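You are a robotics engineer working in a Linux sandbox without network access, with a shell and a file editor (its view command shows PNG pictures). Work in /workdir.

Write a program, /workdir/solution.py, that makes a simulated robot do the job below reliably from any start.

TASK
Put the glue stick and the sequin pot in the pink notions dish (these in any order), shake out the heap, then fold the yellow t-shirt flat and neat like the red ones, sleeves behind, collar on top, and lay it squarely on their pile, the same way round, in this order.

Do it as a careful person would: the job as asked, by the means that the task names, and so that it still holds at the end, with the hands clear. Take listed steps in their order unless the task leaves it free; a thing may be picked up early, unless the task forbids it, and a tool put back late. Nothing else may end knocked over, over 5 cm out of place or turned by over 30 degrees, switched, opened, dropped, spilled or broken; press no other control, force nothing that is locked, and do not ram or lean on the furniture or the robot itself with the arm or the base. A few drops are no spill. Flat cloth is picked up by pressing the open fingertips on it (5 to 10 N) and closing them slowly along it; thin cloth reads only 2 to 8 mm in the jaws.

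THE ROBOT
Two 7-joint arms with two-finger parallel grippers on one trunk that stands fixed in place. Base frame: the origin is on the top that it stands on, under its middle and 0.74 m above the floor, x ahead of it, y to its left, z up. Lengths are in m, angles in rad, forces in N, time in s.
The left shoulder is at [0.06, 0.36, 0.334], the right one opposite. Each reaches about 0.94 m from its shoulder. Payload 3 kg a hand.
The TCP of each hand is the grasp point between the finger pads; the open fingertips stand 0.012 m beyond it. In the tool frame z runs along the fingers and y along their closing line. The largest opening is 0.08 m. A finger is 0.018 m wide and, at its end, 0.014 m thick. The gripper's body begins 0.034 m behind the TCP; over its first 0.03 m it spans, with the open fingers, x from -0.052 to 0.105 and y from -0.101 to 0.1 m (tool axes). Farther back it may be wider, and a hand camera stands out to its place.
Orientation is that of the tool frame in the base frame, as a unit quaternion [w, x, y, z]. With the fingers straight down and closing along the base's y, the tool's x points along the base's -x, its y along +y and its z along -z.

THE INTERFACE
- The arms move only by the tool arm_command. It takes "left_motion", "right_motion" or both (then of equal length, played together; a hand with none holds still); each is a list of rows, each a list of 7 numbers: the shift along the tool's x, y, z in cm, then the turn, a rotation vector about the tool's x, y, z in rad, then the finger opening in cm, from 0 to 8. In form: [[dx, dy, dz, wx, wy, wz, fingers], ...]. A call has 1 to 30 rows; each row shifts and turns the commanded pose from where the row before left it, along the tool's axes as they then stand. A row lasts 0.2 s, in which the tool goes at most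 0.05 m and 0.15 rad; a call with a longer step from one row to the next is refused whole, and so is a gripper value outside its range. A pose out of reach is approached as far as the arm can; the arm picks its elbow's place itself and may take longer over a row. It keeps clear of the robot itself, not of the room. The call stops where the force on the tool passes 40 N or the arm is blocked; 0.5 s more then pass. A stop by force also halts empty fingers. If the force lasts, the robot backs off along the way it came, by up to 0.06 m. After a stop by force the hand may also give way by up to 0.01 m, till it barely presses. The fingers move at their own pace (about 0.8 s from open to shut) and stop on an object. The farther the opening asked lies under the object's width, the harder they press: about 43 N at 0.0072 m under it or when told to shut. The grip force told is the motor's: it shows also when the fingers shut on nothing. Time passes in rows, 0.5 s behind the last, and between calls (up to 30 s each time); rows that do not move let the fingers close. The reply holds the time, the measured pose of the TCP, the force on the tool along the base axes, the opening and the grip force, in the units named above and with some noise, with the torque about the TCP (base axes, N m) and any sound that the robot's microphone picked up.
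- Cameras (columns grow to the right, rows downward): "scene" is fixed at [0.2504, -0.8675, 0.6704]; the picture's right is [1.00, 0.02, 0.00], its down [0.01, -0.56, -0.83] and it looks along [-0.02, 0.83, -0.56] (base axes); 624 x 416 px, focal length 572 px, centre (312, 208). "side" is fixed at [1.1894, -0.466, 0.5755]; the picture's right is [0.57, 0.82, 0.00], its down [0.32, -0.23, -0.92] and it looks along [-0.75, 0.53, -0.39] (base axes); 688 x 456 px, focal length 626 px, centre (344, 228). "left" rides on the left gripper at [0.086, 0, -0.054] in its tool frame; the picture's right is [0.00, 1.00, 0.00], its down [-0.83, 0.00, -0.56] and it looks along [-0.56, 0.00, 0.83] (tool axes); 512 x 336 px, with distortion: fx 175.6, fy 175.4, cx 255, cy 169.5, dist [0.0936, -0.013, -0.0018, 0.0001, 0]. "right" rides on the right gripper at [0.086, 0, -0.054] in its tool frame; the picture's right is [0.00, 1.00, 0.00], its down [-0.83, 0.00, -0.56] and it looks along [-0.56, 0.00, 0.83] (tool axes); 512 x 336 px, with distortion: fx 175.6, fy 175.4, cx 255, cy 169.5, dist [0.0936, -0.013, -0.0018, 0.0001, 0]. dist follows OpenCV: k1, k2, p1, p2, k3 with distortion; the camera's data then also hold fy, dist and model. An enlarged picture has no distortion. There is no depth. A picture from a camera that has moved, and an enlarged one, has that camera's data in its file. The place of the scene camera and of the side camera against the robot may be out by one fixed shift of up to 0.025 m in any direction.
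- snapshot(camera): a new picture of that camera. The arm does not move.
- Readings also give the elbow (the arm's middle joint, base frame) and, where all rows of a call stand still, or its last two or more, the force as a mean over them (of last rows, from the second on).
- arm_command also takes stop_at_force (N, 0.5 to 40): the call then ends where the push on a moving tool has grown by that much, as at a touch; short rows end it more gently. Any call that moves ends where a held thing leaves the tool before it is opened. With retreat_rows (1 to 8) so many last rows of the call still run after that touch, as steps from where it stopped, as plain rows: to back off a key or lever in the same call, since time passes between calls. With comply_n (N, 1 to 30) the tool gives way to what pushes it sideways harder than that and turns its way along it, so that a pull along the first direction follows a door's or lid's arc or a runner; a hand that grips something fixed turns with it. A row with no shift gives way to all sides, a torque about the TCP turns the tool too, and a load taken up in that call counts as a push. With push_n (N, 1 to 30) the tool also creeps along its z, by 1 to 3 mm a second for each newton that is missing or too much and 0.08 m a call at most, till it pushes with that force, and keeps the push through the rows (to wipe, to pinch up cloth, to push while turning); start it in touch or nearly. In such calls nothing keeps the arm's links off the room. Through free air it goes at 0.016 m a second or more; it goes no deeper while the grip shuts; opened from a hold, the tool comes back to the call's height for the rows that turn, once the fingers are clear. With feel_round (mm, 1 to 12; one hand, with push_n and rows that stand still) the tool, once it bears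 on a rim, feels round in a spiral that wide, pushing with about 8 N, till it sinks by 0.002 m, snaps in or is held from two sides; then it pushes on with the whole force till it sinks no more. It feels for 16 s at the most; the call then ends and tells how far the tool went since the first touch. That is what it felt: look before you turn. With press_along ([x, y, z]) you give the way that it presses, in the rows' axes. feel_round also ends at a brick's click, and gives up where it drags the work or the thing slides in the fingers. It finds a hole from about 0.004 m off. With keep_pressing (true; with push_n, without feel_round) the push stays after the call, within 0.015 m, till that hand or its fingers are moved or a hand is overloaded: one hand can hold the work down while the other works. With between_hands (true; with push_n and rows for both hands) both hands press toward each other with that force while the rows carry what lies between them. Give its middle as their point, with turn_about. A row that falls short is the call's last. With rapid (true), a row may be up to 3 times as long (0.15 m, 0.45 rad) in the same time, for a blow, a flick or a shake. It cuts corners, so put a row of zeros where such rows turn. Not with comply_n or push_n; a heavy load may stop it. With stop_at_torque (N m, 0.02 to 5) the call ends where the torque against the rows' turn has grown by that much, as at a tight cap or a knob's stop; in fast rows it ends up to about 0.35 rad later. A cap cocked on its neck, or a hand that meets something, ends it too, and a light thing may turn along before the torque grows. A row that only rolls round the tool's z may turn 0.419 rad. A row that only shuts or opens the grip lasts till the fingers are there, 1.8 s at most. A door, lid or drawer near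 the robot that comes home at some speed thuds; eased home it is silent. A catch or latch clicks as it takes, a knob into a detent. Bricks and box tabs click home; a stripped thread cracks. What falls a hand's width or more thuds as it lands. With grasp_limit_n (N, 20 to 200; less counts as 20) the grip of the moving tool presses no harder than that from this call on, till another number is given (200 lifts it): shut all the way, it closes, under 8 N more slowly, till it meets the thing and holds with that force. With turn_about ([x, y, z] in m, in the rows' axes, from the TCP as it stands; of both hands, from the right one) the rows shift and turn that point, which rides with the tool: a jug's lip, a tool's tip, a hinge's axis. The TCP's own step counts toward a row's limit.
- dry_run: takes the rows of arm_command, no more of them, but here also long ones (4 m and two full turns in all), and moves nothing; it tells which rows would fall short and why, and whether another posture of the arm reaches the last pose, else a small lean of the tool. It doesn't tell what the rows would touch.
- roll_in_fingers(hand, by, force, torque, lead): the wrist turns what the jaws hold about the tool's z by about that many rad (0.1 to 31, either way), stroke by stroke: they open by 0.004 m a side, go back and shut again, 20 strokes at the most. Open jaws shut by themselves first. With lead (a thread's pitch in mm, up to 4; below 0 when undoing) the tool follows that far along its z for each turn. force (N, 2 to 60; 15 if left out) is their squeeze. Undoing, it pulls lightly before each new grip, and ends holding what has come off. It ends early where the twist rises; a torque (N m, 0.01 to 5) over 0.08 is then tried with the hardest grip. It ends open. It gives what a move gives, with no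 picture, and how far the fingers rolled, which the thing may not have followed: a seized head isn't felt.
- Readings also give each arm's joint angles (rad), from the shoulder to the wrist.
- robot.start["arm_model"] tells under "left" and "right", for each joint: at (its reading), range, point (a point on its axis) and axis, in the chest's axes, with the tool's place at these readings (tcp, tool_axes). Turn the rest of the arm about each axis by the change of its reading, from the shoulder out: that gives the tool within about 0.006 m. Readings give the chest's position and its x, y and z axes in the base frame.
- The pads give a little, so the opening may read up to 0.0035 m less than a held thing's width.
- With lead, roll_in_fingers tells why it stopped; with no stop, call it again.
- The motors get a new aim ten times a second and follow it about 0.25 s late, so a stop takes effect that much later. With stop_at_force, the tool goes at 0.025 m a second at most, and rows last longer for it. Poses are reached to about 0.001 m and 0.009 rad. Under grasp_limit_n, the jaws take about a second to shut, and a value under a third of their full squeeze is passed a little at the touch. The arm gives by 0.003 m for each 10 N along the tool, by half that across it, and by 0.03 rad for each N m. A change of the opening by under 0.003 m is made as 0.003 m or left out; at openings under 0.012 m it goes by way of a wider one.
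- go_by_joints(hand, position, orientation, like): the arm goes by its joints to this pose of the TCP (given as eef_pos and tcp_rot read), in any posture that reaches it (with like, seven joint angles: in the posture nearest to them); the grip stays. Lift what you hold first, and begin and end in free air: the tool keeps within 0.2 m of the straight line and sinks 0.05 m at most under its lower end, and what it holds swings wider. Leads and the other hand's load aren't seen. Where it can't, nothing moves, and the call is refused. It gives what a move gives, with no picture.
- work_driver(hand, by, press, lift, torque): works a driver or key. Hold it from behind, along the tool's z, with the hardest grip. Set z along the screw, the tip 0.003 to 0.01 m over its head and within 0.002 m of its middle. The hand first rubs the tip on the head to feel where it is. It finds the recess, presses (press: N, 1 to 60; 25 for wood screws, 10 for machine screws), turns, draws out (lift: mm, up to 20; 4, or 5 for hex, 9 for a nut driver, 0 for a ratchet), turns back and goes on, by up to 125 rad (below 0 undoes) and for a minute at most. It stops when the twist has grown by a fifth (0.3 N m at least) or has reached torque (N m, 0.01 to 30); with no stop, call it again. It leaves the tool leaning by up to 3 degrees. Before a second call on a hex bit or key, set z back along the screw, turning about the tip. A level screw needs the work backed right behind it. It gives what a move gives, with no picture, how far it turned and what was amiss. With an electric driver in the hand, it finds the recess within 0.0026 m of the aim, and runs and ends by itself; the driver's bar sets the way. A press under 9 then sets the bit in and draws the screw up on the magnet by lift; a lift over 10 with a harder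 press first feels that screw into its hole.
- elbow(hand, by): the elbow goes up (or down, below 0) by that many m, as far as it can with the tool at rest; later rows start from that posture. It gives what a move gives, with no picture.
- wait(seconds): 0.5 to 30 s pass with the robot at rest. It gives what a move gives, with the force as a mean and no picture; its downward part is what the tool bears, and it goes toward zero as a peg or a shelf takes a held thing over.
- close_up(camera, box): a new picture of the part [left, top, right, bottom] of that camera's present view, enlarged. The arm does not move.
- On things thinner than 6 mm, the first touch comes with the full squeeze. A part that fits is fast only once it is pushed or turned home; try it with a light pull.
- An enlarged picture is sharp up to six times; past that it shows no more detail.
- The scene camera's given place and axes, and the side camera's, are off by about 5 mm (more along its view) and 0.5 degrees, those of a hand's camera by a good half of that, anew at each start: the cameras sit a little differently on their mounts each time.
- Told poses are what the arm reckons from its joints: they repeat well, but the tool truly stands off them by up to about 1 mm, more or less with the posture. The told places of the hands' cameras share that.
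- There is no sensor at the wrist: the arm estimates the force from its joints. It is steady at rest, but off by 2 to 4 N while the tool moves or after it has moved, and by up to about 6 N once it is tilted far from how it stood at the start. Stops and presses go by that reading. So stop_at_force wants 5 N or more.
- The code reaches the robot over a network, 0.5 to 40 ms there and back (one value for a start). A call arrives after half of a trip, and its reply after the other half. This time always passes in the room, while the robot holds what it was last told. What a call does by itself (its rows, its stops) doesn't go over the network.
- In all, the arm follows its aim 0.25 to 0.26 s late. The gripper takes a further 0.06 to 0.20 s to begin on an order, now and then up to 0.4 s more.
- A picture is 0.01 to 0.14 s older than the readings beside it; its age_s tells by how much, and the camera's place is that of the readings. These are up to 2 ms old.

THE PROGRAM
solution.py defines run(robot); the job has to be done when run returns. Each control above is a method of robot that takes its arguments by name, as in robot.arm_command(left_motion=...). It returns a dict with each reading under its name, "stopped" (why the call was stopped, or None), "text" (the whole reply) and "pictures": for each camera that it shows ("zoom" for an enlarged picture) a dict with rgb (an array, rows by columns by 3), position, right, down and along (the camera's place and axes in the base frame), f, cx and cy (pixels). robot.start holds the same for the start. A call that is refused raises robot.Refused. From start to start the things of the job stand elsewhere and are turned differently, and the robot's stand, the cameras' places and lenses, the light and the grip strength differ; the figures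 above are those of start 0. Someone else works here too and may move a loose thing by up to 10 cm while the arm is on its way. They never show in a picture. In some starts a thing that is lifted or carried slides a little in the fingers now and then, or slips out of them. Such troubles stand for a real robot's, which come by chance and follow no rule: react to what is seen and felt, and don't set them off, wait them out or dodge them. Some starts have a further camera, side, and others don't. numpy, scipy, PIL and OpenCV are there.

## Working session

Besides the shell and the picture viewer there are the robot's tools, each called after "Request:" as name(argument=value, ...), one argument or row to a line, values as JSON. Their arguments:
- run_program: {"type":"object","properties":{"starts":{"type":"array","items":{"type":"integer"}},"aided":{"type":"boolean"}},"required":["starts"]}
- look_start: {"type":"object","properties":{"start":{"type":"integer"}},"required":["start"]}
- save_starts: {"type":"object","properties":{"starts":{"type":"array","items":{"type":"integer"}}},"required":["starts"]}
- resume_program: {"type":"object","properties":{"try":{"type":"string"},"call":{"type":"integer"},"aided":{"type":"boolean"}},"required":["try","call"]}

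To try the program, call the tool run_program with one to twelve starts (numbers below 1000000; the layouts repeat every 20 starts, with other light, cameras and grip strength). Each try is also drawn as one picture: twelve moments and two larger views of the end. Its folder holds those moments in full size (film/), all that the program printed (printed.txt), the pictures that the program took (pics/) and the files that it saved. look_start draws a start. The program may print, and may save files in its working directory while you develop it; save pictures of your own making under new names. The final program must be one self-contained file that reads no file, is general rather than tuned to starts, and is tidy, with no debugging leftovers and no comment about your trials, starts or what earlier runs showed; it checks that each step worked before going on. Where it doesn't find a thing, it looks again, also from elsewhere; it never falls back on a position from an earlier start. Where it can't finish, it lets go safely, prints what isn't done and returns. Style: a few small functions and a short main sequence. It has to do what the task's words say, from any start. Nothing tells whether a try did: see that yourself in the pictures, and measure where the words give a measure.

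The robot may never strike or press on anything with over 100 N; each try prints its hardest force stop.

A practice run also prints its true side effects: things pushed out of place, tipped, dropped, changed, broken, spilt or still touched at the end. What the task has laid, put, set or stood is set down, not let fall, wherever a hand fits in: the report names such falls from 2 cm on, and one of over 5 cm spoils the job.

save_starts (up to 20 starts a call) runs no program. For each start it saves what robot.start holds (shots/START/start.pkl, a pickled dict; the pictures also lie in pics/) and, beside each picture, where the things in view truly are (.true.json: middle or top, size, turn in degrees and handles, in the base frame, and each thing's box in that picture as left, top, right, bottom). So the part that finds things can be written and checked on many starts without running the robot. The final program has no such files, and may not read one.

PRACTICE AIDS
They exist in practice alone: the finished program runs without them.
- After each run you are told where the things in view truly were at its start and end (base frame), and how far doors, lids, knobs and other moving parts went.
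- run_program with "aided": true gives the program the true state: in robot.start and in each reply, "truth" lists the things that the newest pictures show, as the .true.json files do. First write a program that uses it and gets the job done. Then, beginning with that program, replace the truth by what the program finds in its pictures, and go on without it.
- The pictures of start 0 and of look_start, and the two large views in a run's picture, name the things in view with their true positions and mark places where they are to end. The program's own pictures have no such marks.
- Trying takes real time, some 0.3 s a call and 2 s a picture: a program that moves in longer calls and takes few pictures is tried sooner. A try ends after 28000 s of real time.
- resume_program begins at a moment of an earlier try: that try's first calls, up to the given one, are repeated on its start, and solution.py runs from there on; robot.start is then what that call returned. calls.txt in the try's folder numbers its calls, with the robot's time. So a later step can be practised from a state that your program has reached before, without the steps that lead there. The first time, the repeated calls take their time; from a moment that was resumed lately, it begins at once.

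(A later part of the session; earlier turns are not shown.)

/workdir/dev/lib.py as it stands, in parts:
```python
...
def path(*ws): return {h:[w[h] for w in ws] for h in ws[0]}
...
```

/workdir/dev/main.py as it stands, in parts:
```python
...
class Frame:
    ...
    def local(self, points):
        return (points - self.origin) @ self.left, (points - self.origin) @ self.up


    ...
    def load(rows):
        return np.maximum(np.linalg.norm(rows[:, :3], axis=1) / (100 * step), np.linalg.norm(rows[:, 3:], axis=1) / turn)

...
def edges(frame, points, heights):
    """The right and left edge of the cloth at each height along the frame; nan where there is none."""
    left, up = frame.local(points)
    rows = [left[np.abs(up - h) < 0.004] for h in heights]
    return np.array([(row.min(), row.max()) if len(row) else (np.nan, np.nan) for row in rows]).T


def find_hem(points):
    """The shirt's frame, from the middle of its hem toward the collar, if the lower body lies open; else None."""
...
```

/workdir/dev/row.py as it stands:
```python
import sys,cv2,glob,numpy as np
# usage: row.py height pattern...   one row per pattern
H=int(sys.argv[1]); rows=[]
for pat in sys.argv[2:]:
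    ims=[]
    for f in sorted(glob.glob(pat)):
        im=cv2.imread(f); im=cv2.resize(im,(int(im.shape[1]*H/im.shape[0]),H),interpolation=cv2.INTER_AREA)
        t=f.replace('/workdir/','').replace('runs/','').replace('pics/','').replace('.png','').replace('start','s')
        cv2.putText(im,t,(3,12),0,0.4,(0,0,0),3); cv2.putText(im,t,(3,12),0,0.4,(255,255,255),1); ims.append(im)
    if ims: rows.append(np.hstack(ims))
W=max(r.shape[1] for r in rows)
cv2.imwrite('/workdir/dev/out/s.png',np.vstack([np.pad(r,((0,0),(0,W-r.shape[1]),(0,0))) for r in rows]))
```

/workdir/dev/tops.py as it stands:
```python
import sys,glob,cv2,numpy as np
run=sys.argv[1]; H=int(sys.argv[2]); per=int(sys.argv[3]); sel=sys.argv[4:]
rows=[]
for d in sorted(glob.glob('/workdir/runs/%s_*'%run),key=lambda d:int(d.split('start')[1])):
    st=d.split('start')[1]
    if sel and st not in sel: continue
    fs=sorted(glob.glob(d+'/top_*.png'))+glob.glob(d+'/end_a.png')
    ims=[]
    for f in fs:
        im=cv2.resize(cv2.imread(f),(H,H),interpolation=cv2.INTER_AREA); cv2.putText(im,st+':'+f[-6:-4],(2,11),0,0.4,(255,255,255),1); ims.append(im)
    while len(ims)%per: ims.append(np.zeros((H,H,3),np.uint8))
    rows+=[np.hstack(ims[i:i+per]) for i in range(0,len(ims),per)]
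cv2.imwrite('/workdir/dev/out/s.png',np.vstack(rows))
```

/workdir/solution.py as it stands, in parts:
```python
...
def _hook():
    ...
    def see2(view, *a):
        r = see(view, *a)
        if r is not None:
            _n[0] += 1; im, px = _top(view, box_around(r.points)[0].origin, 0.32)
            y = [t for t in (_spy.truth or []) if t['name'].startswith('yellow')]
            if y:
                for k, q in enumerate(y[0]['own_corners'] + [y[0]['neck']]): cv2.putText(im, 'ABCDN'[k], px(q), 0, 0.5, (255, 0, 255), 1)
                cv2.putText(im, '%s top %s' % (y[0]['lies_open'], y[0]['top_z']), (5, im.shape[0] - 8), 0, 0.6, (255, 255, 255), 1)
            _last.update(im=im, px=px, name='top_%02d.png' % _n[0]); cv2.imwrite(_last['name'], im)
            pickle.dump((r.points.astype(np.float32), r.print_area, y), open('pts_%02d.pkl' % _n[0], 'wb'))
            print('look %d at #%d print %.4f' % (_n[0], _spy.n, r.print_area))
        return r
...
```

View /workdir/dev/out/s2.png

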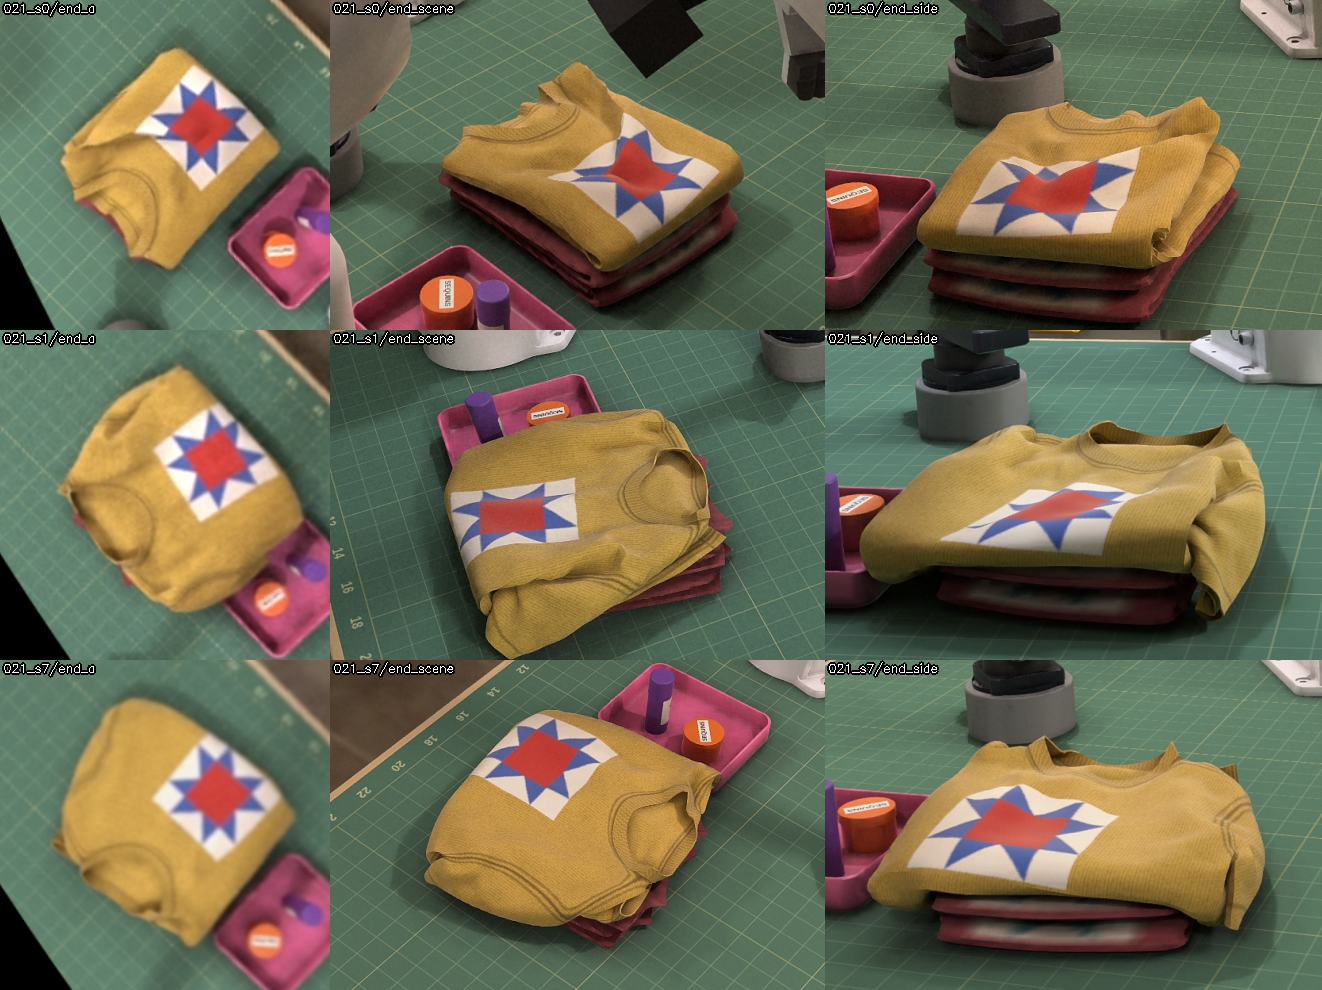

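View /workdir/dev/out/s.png

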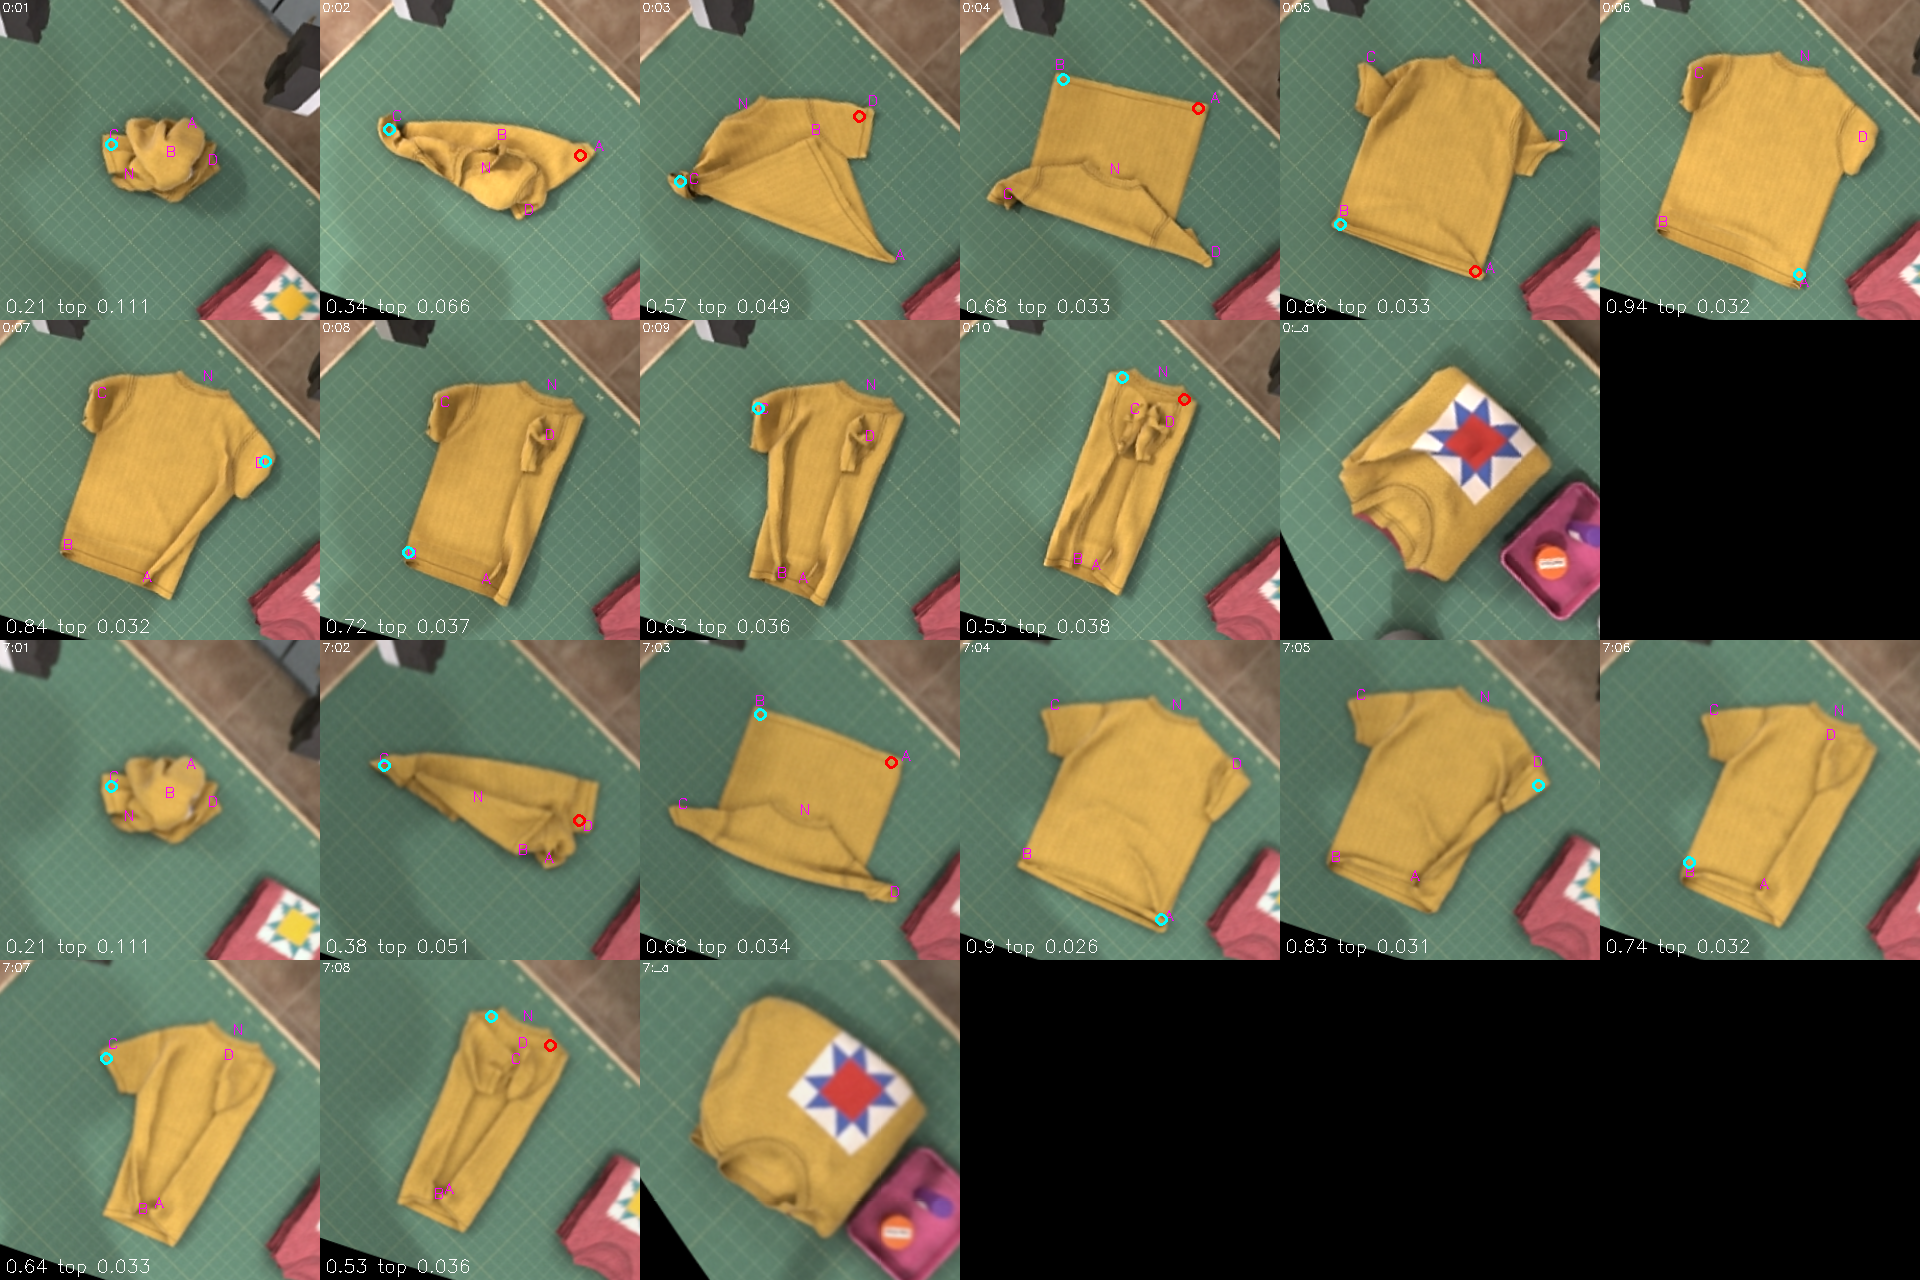

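```bash
cd /workdir && for s in 0 1 7; do sed -n '/> take_by_shoulders/,$p' runs/021_start$s/log.txt | grep -v END | cut -c1-230; done; ls runs/021_start7/film; cat runs/018_start2/printed.txt | tail -20 | cut -c1-200; ls runs/018_start2
```

```text
> take_by_shoulders at #167 ( pts)
   #168 n19 t314 l [0.702, 0.245, 0.02] g40.0 F[0, -1, 3] q[-0.0, 0.8, 0.2, 1.7, 0.1, 0.7, -1.9] r [0.659, 0.121, 0.022] g40.0 F[-1, 1, 1] q[0.8, 1.1, -0.2, 1.3, 0.4, 0.7, -0.8]
   #169 n1 t315 l [0.702, 0.244, 0.019] g40.0 F[0, -1, 3] q[-0.0, 0.8, 0.2, 1.7, 0.1, 0.7, -1.9] r [0.66, 0.121, 0.02] g40.0 F[-2, 0, 0] q[0.8, 1.1, -0.2, 1.3, 0.4, 0.7, -0.8]
   #170 n1 t316 l [0.702, 0.244, 0.019] g40.0 F[0, -1, 3] q[-0.0, 0.8, 0.2, 1.7, 0.1, 0.7, -1.9] r [0.66, 0.121, 0.019] g40.0 F[0, 1, 1] q[0.8, 1.1, -0.2, 1.3, 0.4, 0.7, -0.8]
   #171 n1 t321 l [0.701, 0.244, 0.019] g2.5 F[1, -1, 2] q[-0.0, 0.8, 0.2, 1.7, 0.1, 0.7, -1.9] r [0.66, 0.122, 0.019] g2.5 F[0, 1, 1] q[0.8, 1.1, -0.2, 1.3, 0.4, 0.7, -0.8]
  pinch True [2.5, 2.5]
< take_by_shoulders True
> lay_on_pile at #171 ()
   #172 n30 t328 l [0.231, 0.064, 0.509] g2.5 F[2, -1, 1] q[0.2, -0.8, 0.4, 2.2, 0.5, 1.7, -1.8] r [0.139, -0.031, 0.511] g2.4 F[-1, 3, 0] q[1.3, -0.8, 0.1, 2.4, -0.1, 1.4, 0.6]
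   #173 n5 t329 l [0.231, 0.064, 0.509] g2.5 F[1, 0, 1] q[0.2, -0.8, 0.4, 2.2, 0.5, 1.7, -1.8] r [0.139, -0.03, 0.511] g2.4 F[-1, 3, 0] q[1.3, -0.8, 0.1, 2.4, -0.1, 1.4, 0.6]
   #174 n24 t336 l [0.251, 0.046, 0.087] g2.5 F[1, -2, 2] q[0.1, 0.1, 0.9, 2.8, 0.5, 0.2, -1.8] r [0.165, -0.057, 0.106] g2.4 F[-1, 1, 0] q[0.1, -1.2, 1.7, 2.9, 1.7, 1.0, -0.4]
  ! #174 right hand out of reach, approached as far as the arm can: row 24 (row 24: the arm would meet the robot's body; short by 0.023 m and 0.017 rad)
   #175 n1 t337 l [0.251, 0.046, 0.087] g24.5 F[1, -1, 2] q[0.1, 0.1, 0.9, 2.8, 0.5, 0.2, -1.8] r [0.165, -0.057, 0.106] g25.4 F[-1, 1, 0] q[0.1, -1.2, 1.7, 2.9, 1.7, 1.0, -0.4]
   #176 n2 t338 l [0.252, 0.046, 0.177] g24.5 F[1, -1, -1] q[0.2, -0.4, 0.9, 2.8, 0.8, 0.7, -2.0] r [0.164, -0.056, 0.196] g25.4 F[-1, 0, 0] q[0.3, -1.3, 1.3, 2.9, 1.3, 1.2, -0.3]
   #177 n4 t339 l [0.363, 0.021, 0.3] g24.5 F[1, -1, 1] q[-0.1, -0.4, 0.9, 2.4, 0.4, 1.0, -1.9] r [0.182, -0.158, 0.301] g25.4 F[-2, 1, 0] q[0.2, -1.5, 0.7, 3.0, 0.8, 1.5, -0.4]
< lay_on_pile True
   #178 n11 t342 r [0.36, -0.5, 0.42] g80.0 F[-2, 1, 1] q[-0.5, -0.7, 0.1, 2.5, 0.1, 1.4, -0.8]
   #179 n10 t345 l [0.279, -0.107, 0.4] g80.0 F[1, 1, 0] q[-0.7, -0.4, 1.6, 1.8, 0.4, 1.7, -0.3]
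> take_by_shoulders at #167 ( pts)
   #168 n19 t311 l [0.767, 0.182, 0.019] g40.0 F[0, 0, 0] q[0.1, 1.1, 0.1, 1.2, 0.1, 0.9, -2.1] r [0.687, 0.076, 0.017] g40.0 F[-2, 0, 3] q[0.7, 1.0, -0.1, 1.3, 0.3, 0.6, -0.5]
   #169 n1 t312 l [0.767, 0.182, 0.018] g40.0 F[0, 0, 0] q[0.1, 1.1, 0.1, 1.2, 0.1, 0.9, -2.1] r [0.687, 0.076, 0.017] g40.0 F[-2, 0, 4] q[0.7, 1.0, -0.1, 1.3, 0.3, 0.6, -0.5]
   #170 n1 t313 l [0.767, 0.182, 0.017] g40.0 F[1, 1, 2] q[0.1, 1.1, 0.1, 1.2, 0.1, 0.9, -2.1] r [0.688, 0.076, 0.016] g40.0 F[-3, -1, 5] q[0.7, 1.0, -0.1, 1.3, 0.3, 0.6, -0.5]
   #171 n1 t314 l [0.767, 0.182, 0.017] g2.4 F[0, 2, 4] q[0.1, 1.1, 0.1, 1.2, 0.1, 0.9, -2.1] r [0.688, 0.077, 0.016] g2.4 F[-2, 1, 4] q[0.7, 1.0, -0.1, 1.3, 0.3, 0.6, -0.5]
  pinch True [2.4, 2.4]
< take_by_shoulders True
> lay_on_pile at #171 ()
   #172 n30 t320 l [0.326, 0.053, 0.511] g2.4 F[-1, 0, 0] q[0.2, -0.5, 0.4, 2.1, 0.4, 1.6, -1.9] r [0.22, -0.034, 0.509] g2.4 F[1, 1, 0] q[1.1, -0.7, 0.0, 2.3, -0.1, 1.4, 0.5]
   #173 n4 t322 l [0.326, 0.054, 0.51] g2.4 F[-1, 0, 0] q[0.2, -0.5, 0.4, 2.1, 0.4, 1.6, -1.9] r [0.22, -0.034, 0.509] g2.4 F[1, 1, -1] q[1.1, -0.7, 0.0, 2.3, -0.1, 1.4, 0.5]
   #174 n24 t327 l [0.342, 0.033, 0.087] g2.4 F[0, -1, 0] q[0.2, 0.2, 0.6, 2.6, 0.2, 0.4, -1.9] r [0.236, -0.052, 0.088] g2.4 F[0, -1, 0] q[0.8, 0.1, 0.0, 2.9, -1.1, 0.0, 1.3]
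   #175 n1 t328 l [0.342, 0.032, 0.087] g25.4 F[0, 1, 1] q[0.2, 0.2, 0.6, 2.6, 0.2, 0.4, -1.9] r [0.237, -0.052, 0.087] g25.4 F[0, -1, 0] q[0.8, 0.1, 0.0, 2.8, -1.1, 0.0, 1.3]
   #176 n2 t329 l [0.342, 0.032, 0.177] g25.4 F[1, 0, -1] q[0.2, -0.1, 0.7, 2.6, 0.4, 0.7, -2.0] r [0.237, -0.052, 0.177] g25.4 F[0, 0, 0] q[1.1, -0.3, -0.1, 3.0, -0.3, 0.3, 0.6]
   #177 n4 t331 l [0.45, -0.006, 0.3] g25.4 F[0, 0, 0] q[0.1, 0.0, 0.6, 2.1, 0.1, 1.0, -1.8] r [0.251, -0.165, 0.301] g25.4 F[-2, 2, -1] q[1.0, -1.0, -0.2, 3.0, -0.2, 1.1, 0.3]
< lay_on_pile True
   #178 n9 t334 r [0.362, -0.501, 0.419] g79.9 F[0, 0, -1] q[0.6, -1.1, -0.7, 2.5, -0.6, 1.6, -0.1]
   #179 n12 t337 l [0.368, -0.119, 0.4] g79.9 F[0, 1, 0] q[0.4, 0.3, 0.7, 1.5, -0.1, 1.7, 0.1]
> take_by_shoulders at #152 ( pts)
   #153 n19 t269 l [0.76, 0.193, 0.021] g39.8 F[0, 0, 0] q[0.1, 1.0, 0.1, 1.4, 0.1, 0.9, -1.9] r [0.701, 0.073, 0.022] g40.0 F[1, -1, 0] q[0.8, 1.1, -0.3, 1.2, 0.6, 0.7, -0.9]
   #154 n1 t270 l [0.76, 0.193, 0.02] g39.8 F[0, 0, 0] q[0.1, 1.0, 0.1, 1.4, 0.1, 0.9, -1.9] r [0.701, 0.073, 0.019] g40.0 F[1, -1, 1] q[0.8, 1.1, -0.3, 1.2, 0.6, 0.7, -0.9]
   #155 n1 t271 l [0.76, 0.192, 0.019] g39.8 F[0, 0, 1] q[0.1, 1.0, 0.1, 1.3, 0.1, 0.9, -1.9] r [0.701, 0.074, 0.019] g40.0 F[1, -1, 1] q[0.8, 1.1, -0.3, 1.2, 0.6, 0.7, -0.9]
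   #156 n1 t276 l [0.76, 0.192, 0.019] g3.0 F[-1, 0, 3] q[0.1, 1.0, 0.1, 1.3, 0.1, 0.9, -1.9] r [0.701, 0.074, 0.018] g2.7 F[2, -1, 2] q[0.8, 1.1, -0.3, 1.2, 0.6, 0.7, -0.9]
  pinch True [3.0, 2.7]
< take_by_shoulders True
> lay_on_pile at #156 ()
   #157 n30 t283 l [0.305, 0.044, 0.51] g2.7 F[-1, 0, 0] q[0.3, -0.6, 0.4, 2.1, 0.4, 1.5, -1.6] r [0.228, -0.069, 0.51] g2.7 F[2, 1, 0] q[1.4, -0.8, -0.2, 2.4, -0.2, 1.4, 0.3]
   #158 n4 t284 l [0.305, 0.044, 0.51] g2.7 F[-1, 0, 0] q[0.3, -0.6, 0.4, 2.1, 0.4, 1.5, -1.6] r [0.228, -0.069, 0.51] g2.7 F[2, 1, 0] q[1.4, -0.8, -0.2, 2.4, -0.2, 1.4, 0.3]
   #159 n24 t290 l [0.324, 0.028, 0.087] g2.7 F[-1, -1, 2] q[0.3, 0.2, 0.6, 2.7, 0.3, 0.3, -1.6] r [0.25, -0.083, 0.088] g2.7 F[1, 0, 1] q[1.4, 0.0, -0.6, 3.0, -0.5, -0.1, 0.3]
   #160 n1 t291 l [0.324, 0.028, 0.087] g24.8 F[-1, -1, 2] q[0.3, 0.2, 0.6, 2.7, 0.3, 0.3, -1.6] r [0.25, -0.083, 0.087] g24.8 F[1, 0, 0] q[1.4, 0.0, -0.6, 3.0, -0.5, -0.1, 0.3]
   #161 n2 t292 l [0.325, 0.027, 0.178] g24.8 F[0, 0, 0] q[0.2, -0.1, 0.7, 2.6, 0.5, 0.6, -1.7] r [0.25, -0.083, 0.177] g24.8 F[1, 0, 1] q[1.3, -0.4, -0.5, 3.0, -0.5, 0.4, 0.3]
   #162 n4 t293 l [0.44, 0.026, 0.299] g24.8 F[0, 0, 0] q[0.1, -0.1, 0.6, 2.3, 0.2, 1.0, -1.6] r [0.299, -0.186, 0.3] g24.8 F[1, -1, 0] q[1.1, -1.0, -0.5, 2.9, -0.5, 1.1, 0.0]
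< lay_on_pile True
   #163 n9 t295 r [0.361, -0.5, 0.42] g79.5 F[0, 0, 0] q[0.7, -1.1, -0.7, 2.4, -0.6, 1.6, -0.1]
   #164 n10 t298 l [0.381, -0.12, 0.4] g79.8 F[0, 0, 0] q[0.3, 0.3, 0.8, 1.5, -0.2, 1.7, 0.1]
00_0s.png
01_20s.png
02_38s.png
03_61s.png
04_80s.png
05_97s.png
06_118s.png
07_148s.png
08_182s.png
09_228s.png
10_269s.png
11_298s.png
calls.txt
film
film.png
log.txt
pics
printed.txt
solution.py
top_01.png
top_02.png
top_03.png
top_04.png
top_05.png
```

```bash
cd /workdir && cut -c1-220 runs/018_start2/log.txt | head -30; for s in 0 1 7 9; do grep -h '^  pinch' runs/021_start$s/log.txt | tr '\n' ' '; echo; done; python3 dev/row.py 400 'runs/018_start2/top_0[15].png' 'runs/021_start[017]/top_0[89].png' 
```

```text
 #1 n17 r9 t173.1 l [0.392, 0.32, 0.017] g40.0 F[0.6, 2.8, 8.6] q[-0.2, 0.3, 0.4, 2.8, 1.1, 0.1, -2.4] r [0.396, 0.188, 0.018] g40.4 F[-2.5, 1.0, 5.2] q[0.7, 0.8, 0.3, 1.9, -0.4, 0.3, -0.4]
 #2 n2 r23 t178.8 l [0.393, 0.32, 0.018] g2.4 F[0.1, 1.1, 7.1] q[-0.2, 0.3, 0.4, 2.8, 1.1, 0.1, -2.4] r [0.397, 0.187, 0.018] g4.0 F[-0.5, 2.8, 4.7] q[0.7, 0.8, 0.3, 1.9, -0.4, 0.3, -0.4]
gap 0.0024 0.004
 #3 n20 r18 t183.4 l [0.698, 0.197, 0.469] g2.4 F[-0.6, 0.8, -0.1] q[-0.0, 0.3, 0.3, 1.3, 0.1, 1.5, -1.3] r [0.704, 0.063, 0.467] g3.6 F[-0.3, 1.3, -0.4] q[0.3, 0.6, 0.4, 1.0, -0.2, 1.3, -0.9]
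 #8 n13 r11 t186.6 l [0.46, 0.198, 0.22] g2.4 F[0.0, 0.9, 0.1] q[0.1, -0.2, 0.3, 2.6, 0.4, 0.7, -1.5] r [0.459, 0.061, 0.219] g3.6 F[-1.8, 2.8, 2.6] q[0.2, 0.2, 0.6, 2.2, 0.0, 0.6, -0.8]
 #11 n11 r21 t189.3 l [0.675, 0.198, 0.044] g2.4 F[-0.7, -0.4, 0.9] q[0.0, 0.7, 0.2, 1.9, 0.1, 0.5, -1.5] r [0.675, 0.063, 0.044] g3.6 F[-1.0, 2.2, 2.6] q[0.3, 1.0, 0.4, 1.4, -0.2, 0.7, -0.9]
 #12 n1 r38 t194.8 l [0.674, 0.198, 0.043] g25.2 F[-0.6, 1.1, 0.0] q[0.0, 0.7, 0.2, 1.9, 0.1, 0.5, -1.5] r [0.674, 0.063, 0.044] g24.8 F[0.3, 1.0, 0.8] q[0.3, 1.0, 0.4, 1.4, -0.2, 0.7, -0.9]
 #13 n2 r9 t196.5 l [0.673, 0.198, 0.134] g25.2 F[-0.2, 0.8, 0.1] q[-0.2, 0.6, 0.5, 1.9, -0.4, 0.8, -1.1] r [0.674, 0.063, 0.134] g24.8 F[-2.0, 1.1, 1.3] q[0.4, 0.9, 0.3, 1.3, -0.3, 1.0, -0.8]
 #14 n7 r3 t198.4 l [0.6, 0.2, 0.299] g25.2 F[0.6, -0.7, -0.5] q[-0.3, 0.1, 0.6, 2.1, -0.1, 1.0, -1.2] r [0.6, -0.2, 0.302] g24.8 F[-0.1, 1.7, 1.0] q[-0.0, 0.1, 0.3, 2.1, -0.0, 1.0, -1.3]
 #15 n15 r3 t202.0 r [0.42, -0.399, 0.351] g24.8 F[-2.3, 3.1, 1.8] q[-0.4, -0.6, 0.3, 2.6, 0.2, 1.2, -0.6]
 #16 n10 r3 t204.5 l [0.549, 0.144, 0.47] g80.0 F[0.2, 1.1, -1.6] q[-0.2, 0.2, 0.7, 1.5, -0.1, 1.8, 0.1]
look 4 [[0.693, 0.138, 0.018], [0.688, 0.106, 0.018], [0.635, 0.173, 0.025], [0.648, 0.145, 0.015]] [0.707, 0.127, 0.007] 0.27 0.039
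  pinch True [4.6]   pinch True [5.4, 3.1]   pinch True [5.0, 4.0]   pinch True [4.1, 3.2]   pinch True [3.4, 4.0]   pinch True [2.3]   pinch True [3.8]   pinch True [2.2]   pinch True [4.3]   pinch True [2.5, 2.5] 
  pinch True [4.3]   pinch True [4.6, 3.8]   pinch True [4.6, 4.3]   pinch True [2.4, 2.4]   pinch True [2.4]   pinch True [1.9]   pinch True [2.4]   pinch True [3.5]   pinch True [2.4, 2.4] 
  pinch True [4.7]   pinch True [4.3, 4.0]   pinch True [4.5, 2.7]   pinch True [3.2]   pinch True [2.5]   pinch True [2.2]   pinch True [1.8]   pinch True [3.0, 2.7] 
  pinch True [4.0]   pinch True [4.0, 4.0]   pinch True [1.5, 2.2]   pinch True [4.0]   pinch True [3.7]   pinch True [1.9]   pinch True [3.1] 
```

View /workdir/dev/out/s.png

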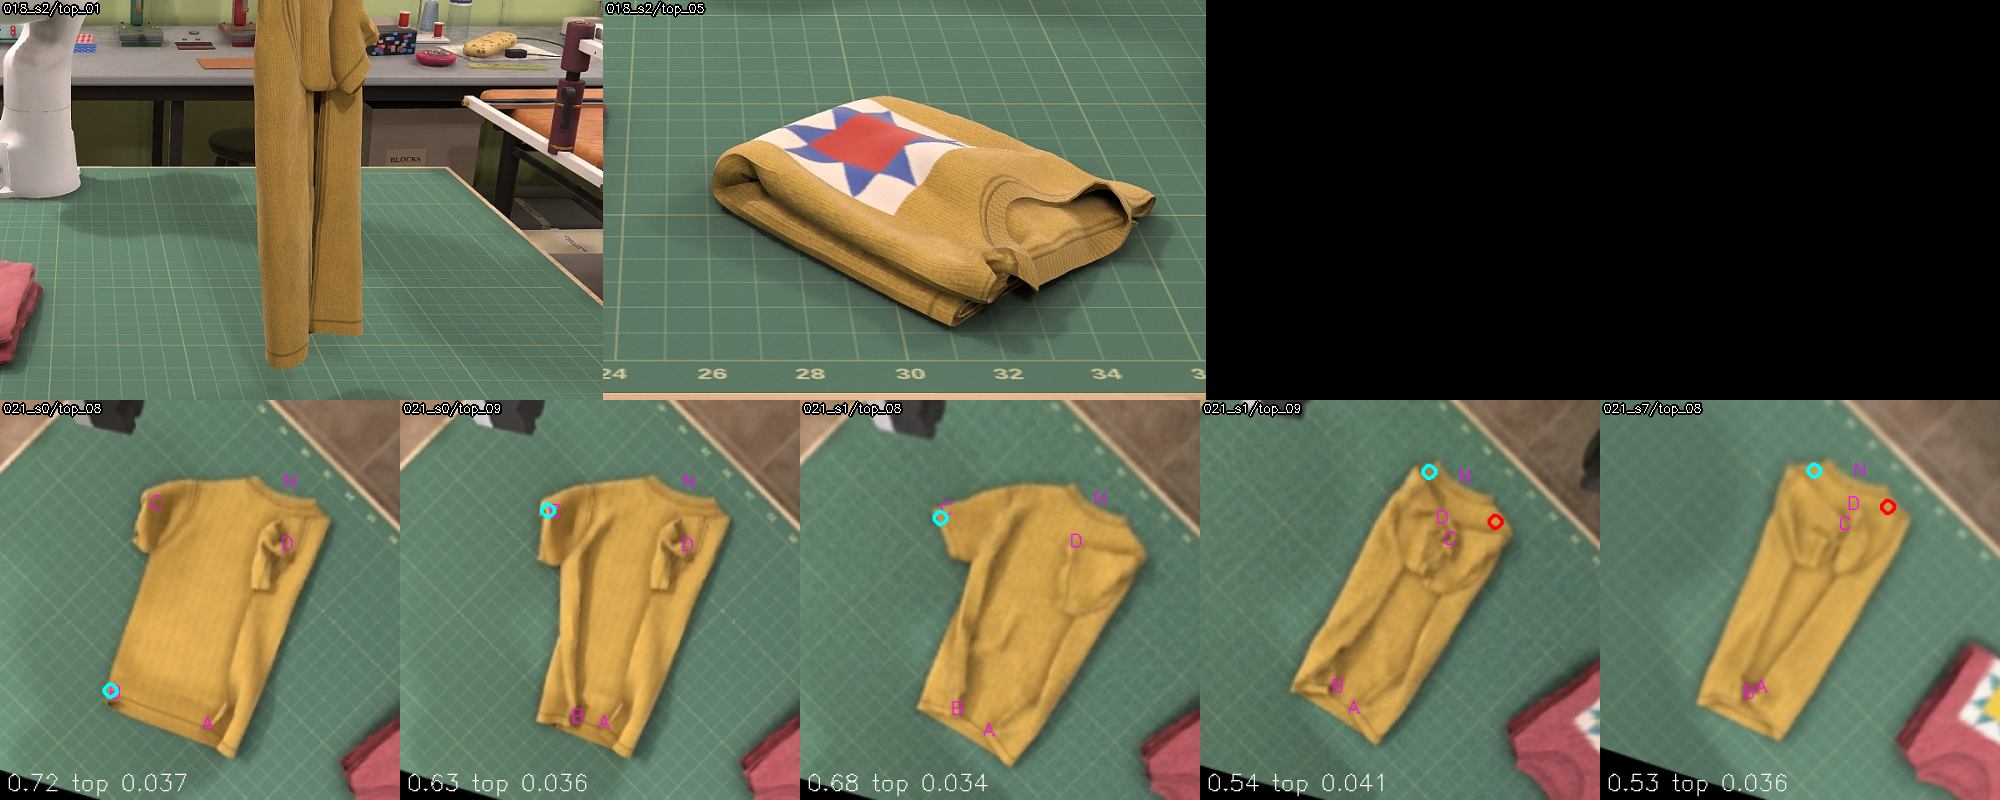

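```bash
cd /workdir && cat > dev/t3.py <<'E'
import sys; sys.path.insert(0,'/workdir/dev')
from main import *
import pickle,glob,re
np.set_printoptions(linewidth=200)
for d in sorted(glob.glob('runs/%s_*'%sys.argv[1])):
    if sys.argv[2:] and d.split('start')[1] not in sys.argv[2:]: continue
    L=open(d+'/log.txt').read()
    if 'lies_flat True' not in L: continue
    n=int(re.findall(r'look (\d+)',L[:L.index('lies_flat True')])[-1])
    P=[pickle.load(open(f,'rb')) for f in sorted(glob.glob(d+'/pts_*.pkl'))[n-1:]]
    sh=find_hem(P[0][0].astype(float)); print(d)
    for k,(p,a,y) in enumerate(P[:5]):
        r,l=edges(sh,p,[0.02,0.06,0.12,0.2,0.28,0.34,0.38])
        q=np.round(np.array(sh.local(np.array(y[0]['own_corners']+[y[0]['neck']])[:,:2])).T*1000).astype(int).tolist() if y else ''
        if k in (0,1,2,4): print(' ',k,np.nan_to_num(np.round(r*1000)).astype(int),np.nan_to_num(np.round(l*1000)).astype(int),str(q).replace(', ',','))
E
python3 dev/t3.py 021; grep -n "def \|fold" runs/014_start2/solution.py | tail -20; sed -n '/def run/,$p' runs/014_start2/solution.py | head -60
```

```text
runs/021_start0
  0 [-159 -157 -157 -158 -192 -198 -155] [153 157 157 157 193 199 164] [[-159,4],[149,19],[184,324],[-168,316],[-3,428]]
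  1 [ -94  -95 -100 -126 -186 -186 -131] [150 154 156 157 194 199 158] [[-28,9],[143,13],[184,322],[-161,299],[-5,427]]
  2 [-78 -80 -83 -86 -87 -91 -92] [149 153 154 157 192 199 155] [[-16,18],[143,13],[184,322],[-36,331],[-5,426]]
  4 [-79 -82 -85 -88 -89 -93 -93] [85 88 86 89 89 89 90] [[-9,17],[30,14],[26,336],[-49,335],[-1,424]]
runs/021_start1
  0 [-148 -152 -154 -155 -191 -210 -124] [147 151 154 156 205 192 142] [[-148,-3],[148,17],[224,308],[-203,339],[8,419]]
  1 [ -97 -103 -115 -129 -200 -162 -120] [147 150 153 155 206 190 141] [[-32,8],[147,16],[223,307],[-209,308],[5,418]]
  2 [ -97 -103 -102 -104 -106 -107 -107] [148 151 153 156 205 187 138] [[-30,12],[147,16],[223,307],[5,340],[5,418]]
  4 [ -92  -97 -100 -104 -106 -107 -108] [77 81 78 82 87 87 79] [[-24,8],[18,23],[-21,318],[5,342],[6,417]]
runs/021_start11
  0 [-161 -158 -158 -157 -187 -193 -114] [155 158 157 158 208 238 168] [[-158,13],[146,21],[231,348],[-181,335],[11,424]]
  1 [ -90  -97 -102 -109 -171 -150 -113] [150 150 152 154 209 238 163] [[-22,15],[136,16],[231,341],[-179,313],[11,423]]
  2 [ -87  -94  -99 -100  -99  -97  -95] [150 151 152 154 210 237 164] [[-7,20],[136,16],[231,341],[-15,343],[11,423]]
  4 [ -83  -89  -95  -99 -100  -98  -99] [66 74 79 87 95 98 97] [[-4,14],[6,37],[-29,346],[-26,344],[12,421]]
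runs/021_start4
  0 [-152 -154 -155 -156 -213 -225 -143] [149 153 154 155 200 227 144] [[-151,13],[151,9],[227,347],[-227,327],[2,427]]
  1 [ -92 -124 -141 -152 -213 -227 -146] [150 152 153 156 200 228 145] [[-151,13],[151,9],[227,347],[-227,327],[2,427]]
  2 [-151 -152 -153 -155 -213 -224 -145] [150 153 155 156 199 227 146] [[-151,13],[151,9],[227,347],[-227,327],[2,427]]
  4 [-81 -82 -83 -89 -91 -96 -95] [148 152 153 153 201 225 140] [[-13,22],[149,9],[228,346],[23,331],[-1,425]]
runs/021_start7
  0 [-160 -156 -156 -158 -178 -195 -131] [158 155 156 158 220 196 123] [[-156,25],[156,21],[227,315],[-153,356],[4,416]]
  1 [ -94 -100 -103 -126 -176 -169 -109] [150 151 152 156 224 193 120] [[-22,26],[139,-6],[227,310],[-150,334],[-1,410]]
  2 [ -80  -85  -88  -93 -100 -106 -102] [151 151 152 155 225 194 118] [[-8,35],[139,-6],[227,310],[-5,361],[0,411]]
  4 [ -72  -80  -87  -96 -104 -111 -107] [84 84 85 88 94 98 96] [[1,30],[16,11],[-13,322],[-13,356],[-1,410]]
runs/021_start9
  0 [-158 -157 -156 -158 -173 -192 -171] [156 156 156 158 204 230 154] [[-155,13],[148,1],[216,326],[-159,367],[2,428]]
  1 [ -85  -87  -92 -118 -165 -191 -130] [149 149 150 154 207 226 154] [[-25,17],[139,0],[216,323],[-156,345],[-3,424]]
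  2 [ -85  -88  -92  -94  -97 -102  -97] [148 149 150 153 206 224 149] [[-15,25],[139,0],[216,323],[1,368],[-4,425]]
  4 [ -75  -80  -86  -94  -97 -103  -98] [78 80 83 86 92 93 98] [[-5,22],[17,14],[-14,328],[1,366],[0,423]]
3:def run(robot):
6:    def uv(t): P=pts(t)-H; return P@la,-P@ax
7:    def at(l,h): return H+la*l-ax*h
12:        fold(a,L,at(s*(e-0.008),0.025),at(s*(0.185-e+0.008),0.03),0.045,0.3); t=look(a,W)
14:        fold(a,L,at(s*(e-0.010),hh-0.012),at(s*(F-tip0+0.010),0.32 if s<0 else 0.345),0.07,0.3); t=look(a,W)
def run(robot):
    r=Spy(robot); a=Arms(r); W=vec(0.58,0.27); L=LEFT
    t=look(a,W); A,B,C,D,N,ax,la=r.keys(); H=(A+B)/2; la=unit(A-B); ax=-normal(la)
    def uv(t): P=pts(t)-H; return P@la,-P@ax
    def at(l,h): return H+la*l-ax*h
    F=0.2
    for s in (-1,1):
        l,h=uv(t); m=(abs(h-0.025)<0.005); e=(l[m]*s).max()
        m=h>0.2; k=np.argmax(l[m]*s); tip0=l[m][k]*s; print('tip0',tip0,h[m][k])
        fold(a,L,at(s*(e-0.008),0.025),at(s*(0.185-e+0.008),0.03),0.045,0.3); t=look(a,W)
        l,h=uv(t); m=h>0.2; k=np.argmax(l[m]*s+0.3*h[m]); e,hh=l[m][k]*s,h[m][k]
        fold(a,L,at(s*(e-0.010),hh-0.012),at(s*(F-tip0+0.010),0.32 if s<0 else 0.345),0.07,0.3); t=look(a,W)
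    zoom(r,'side',W,0.25)
```

```bash
cd /workdir && sed -n '/put_in_dish at.*glue/,/choose_site/p' runs/021_start9/log.txt | cut -c1-170; echo; sed -n '/< take /,/Not done/p' runs/021_start5/log.txt | cut -c1-170 | head -14; python3 dev/tops.py 021 160 12 4 11
```

```text
> put_in_dish at #32 ( glue stick [[1.09, 0.354], [0.511, 0.929], [0.052, 0.474], [-0.262, -0.148], [0.159, -0.57]])
   #33 n10 t50 l [0.376, -0.022, 0.5] g79.7 F[-1, 0, 0] q[0.0, 0.0, 0.8, 1.6, -0.0, 1.9, 0.0]
   #34 n0 t51 l [0.376, -0.023, 0.5] g79.7 F[-1, 1, 0] q[0.0, 0.0, 0.8, 1.6, -0.0, 1.9, 0.0]
   #36 n10 t54 l [0.253, -0.247, 0.376] g79.7 F[0, 0, 0] q[0.6, 0.6, 0.9, 1.3, -0.4, 1.7, 0.3]
  ! #36 left hand out of reach, approached as far as the arm can: row 10 (row 10: the arm would meet the other arm; short by 0.034 m and 0.052 rad)
< find_from_above F(0.218,-0.214,-34)
   #38 n8 t56 l [0.377, -0.023, 0.501] g79.7 F[0, 0, 0] q[-0.1, 0.0, 1.0, 1.6, -0.0, 1.8, 0.0]
   #39 n0 t57 l [0.377, -0.023, 0.501] g79.7 F[1, 0, 0] q[-0.1, 0.0, 1.0, 1.6, -0.0, 1.9, 0.0]
   #41 n11 t60 l [0.607, -0.05, 0.242] g79.7 F[0, 0, -1] q[0.2, 0.8, 0.6, 1.2, -0.4, 1.6, 0.2]
< locate ([0.548, -0.006] None)
   #43 n5 t62 l [0.549, -0.006, 0.126] g74.7 F[0, 0, 1] q[0.0, 0.6, 0.6, 2.0, -0.5, 0.8, 0.3]
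   #45 n2 t66 l [0.548, -0.006, 0.052] g74.7 F[1, 2, 2] q[0.1, 0.7, 0.5, 1.9, -0.6, 0.6, 0.4]
   #46 n1 t69 l [0.548, -0.006, 0.052] g24.5 F[0, 2, 4] q[0.1, 0.7, 0.5, 1.9, -0.6, 0.6, 0.4]
   #47 n2 t70 l [0.549, -0.006, 0.126] g9.3 F[2, 0, -1] q[0.0, 0.6, 0.7, 2.0, -0.5, 0.8, 0.3]
  ! #47 stopped in row 2 (left hand): the held thing left the tool; the commanded pose is now the measured one
< take 0.052
   #48 n16 t74 l [0.247, -0.224, 0.187] g0.0 F[0, 1, 0] q[0.4, 0.6, 1.0, 1.9, -0.6, 0.9, -0.5]
   #49 n8 t77 l [0.267, -0.286, 0.24] g79.7 F[1, 2, -1] q[0.8, 0.8, 0.7, 1.2, -0.5, 1.6, 0.2]
   #51 n10 t80 l [0.546, -0.124, 0.24] g79.7 F[0, 1, 0] q[0.4, 0.8, 0.6, 1.2, -0.4, 1.6, 0.2]
   #53 n6 t82 l [0.568, -0.105, 0.24] g79.7 F[-1, 1, 0] q[0.4, 0.8, 0.6, 1.1, -0.4, 1.6, 0.2]
< locate ([0.519, -0.059] [0.489, 0.872])
   #55 n12 t86 l [0.519, -0.058, 0.092] g74.7 F[0, 0, 1] q[0.0, 0.7, 0.8, 1.9, -0.7, 0.8, -0.9]
   #57 n2 t90 l [0.519, -0.06, 0.015] g74.7 F[0, 2, 1] q[0.1, 0.9, 0.7, 1.8, -0.8, 0.7, -0.8]
   #58 n1 t92 l [0.519, -0.06, 0.015] g24.2 F[0, 1, 1] q[0.1, 0.9, 0.7, 1.8, -0.8, 0.7, -0.8]
   #59 n2 t93 l [0.519, -0.058, 0.091] g24.2 F[1, 1, -1] q[0.0, 0.8, 0.8, 1.9, -0.7, 0.8, -0.9]
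< take 0.016
   #60 n12 t96 l [0.248, -0.226, 0.15] g24.2 F[0, 1, -1] q[0.4, 0.7, 0.9, 1.9, -0.7, 0.9, -0.5]
   #62 n3 t97 l [0.247, -0.225, 0.062] g24.2 F[0, 0, 1] q[0.5, 0.8, 0.8, 1.9, -0.8, 0.8, -0.4]
   #63 n1 t99 l [0.247, -0.223, 0.021] g24.2 F[1, 1, 0] q[0.6, 0.9, 0.7, 1.9, -0.9, 0.7, -0.4]
   #64 n1 t100 l [0.247, -0.223, 0.021] g34.1 F[1, 1, 1] q[0.6, 0.9, 0.7, 1.9, -0.9, 0.7, -0.4]
   #65 n2 t101 l [0.248, -0.223, 0.111] g34.1 F[0, 1, -1] q[0.5, 0.7, 0.8, 1.9, -0.7, 0.8, -0.4]
   #66 n9 t104 l [0.266, -0.287, 0.24] g80.0 F[0, 1, 0] q[0.8, 0.8, 0.7, 1.2, -0.4, 1.6, 0.2]
< locate ([0.252, -0.228] [0.575, 0.818])
   #68 n6 t106 l [0.245, -0.281, 0.325] g80.0 F[1, 1, 0] q[0.8, 0.7, 0.8, 1.3, -0.4, 1.6, 0.2]
  ! #68 left hand out of reach, approached as far as the arm can: row 6 (row 6: the arm would meet the other arm; short by 0.036 m and 0.087 rad)
< find_from_above F(0.218,-0.214,-34)
< put_in_dish None
   #70 n10 t108 l [0.377, -0.023, 0.5] g80.0 F[0, 0, 0] q[0.2, 0.0, 0.7, 1.6, -0.0, 1.8, 0.0]
   #71 n0 t109 l [0.377, -0.023, 0.5] g80.0 F[0, 0, -1] q[0.2, 0.0, 0.7, 1.6, -0.0, 1.8, 0.0]
   #73 n7 t111 l [0.368, -0.088, 0.36] g80.0 F[-1, 1, 1] q[0.3, 0.2, 0.8, 1.8, -0.1, 1.5, 0.1]
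< find_from_above F(0.329,-0.035,129)
< choose_site F(0.400,0.370,-35)

< take 0.018
   #24 n24 t44 l [0.202, -0.192, 0.153] g40.7 F[1, 0, -1] q[0.4, 0.6, 1.0, 2.1, -0.7, 0.8, -0.6]
   #26 n3 t46 l [0.202, -0.19, 0.063] g40.7 F[0, -1, 0] q[0.5, 0.7, 0.8, 2.1, -0.8, 0.7, -0.5]
   #27 n1 t48 l [0.203, -0.192, 0.024] g40.7 F[0, 0, -1] q[0.6, 0.8, 0.7, 2.0, -0.9, 0.6, -0.5]
   #28 n1 t49 l [0.202, -0.192, 0.024] g50.7 F[-1, -1, 0] q[0.6, 0.8, 0.7, 2.0, -0.9, 0.6, -0.5]
   #29 n2 t50 l [0.203, -0.192, 0.113] g50.7 F[-1, 0, -1] q[0.4, 0.6, 0.9, 2.1, -0.7, 0.7, -0.6]
   #30 n9 t52 l [0.215, -0.242, 0.224] g79.9 F[0, 0, -1] q[0.7, 0.6, 0.8, 1.6, -0.4, 1.3, 0.1]
  ! #30 left hand out of reach, approached as far as the arm can: row 8 (row 8: the arm would meet the other arm; short by 0.008 m and 0.087 rad)
   #32 n11 t53 l [0.215, -0.242, 0.224] g79.9 F[0, 0, -1] q[0.7, 0.6, 0.8, 1.6, -0.4, 1.3, 0.1]
  ! #32 left hand out of reach, approached as far as the arm can: row 1 (row 1: the arm would meet the other arm; short by 0.0 m and 0.122 rad)
   #33 n0 t55 l [0.216, -0.243, 0.224] g79.9 F[-2, 0, -2] q[0.4, 1.1, 1.4, 1.6, -0.9, 1.6, 0.3]
   #35 n19 t56 l [0.216, -0.243, 0.224] g79.9 F[-1, 0, -2] q[0.4, 1.1, 1.4, 1.6, -0.9, 1.6, 0.3]
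  ! #35 left hand out of reach, approached as far as the arm can: row 1 (row 1: the arm would meet the other arm; short by 0.0 m and 0.122 rad)
   #36 n0 t56 l [0.216, -0.243, 0.224] g79.9 F[-1, 0, -2] q[0.4, 1.1, 1.4, 1.6, -0.9, 1.6, 0.3]
```

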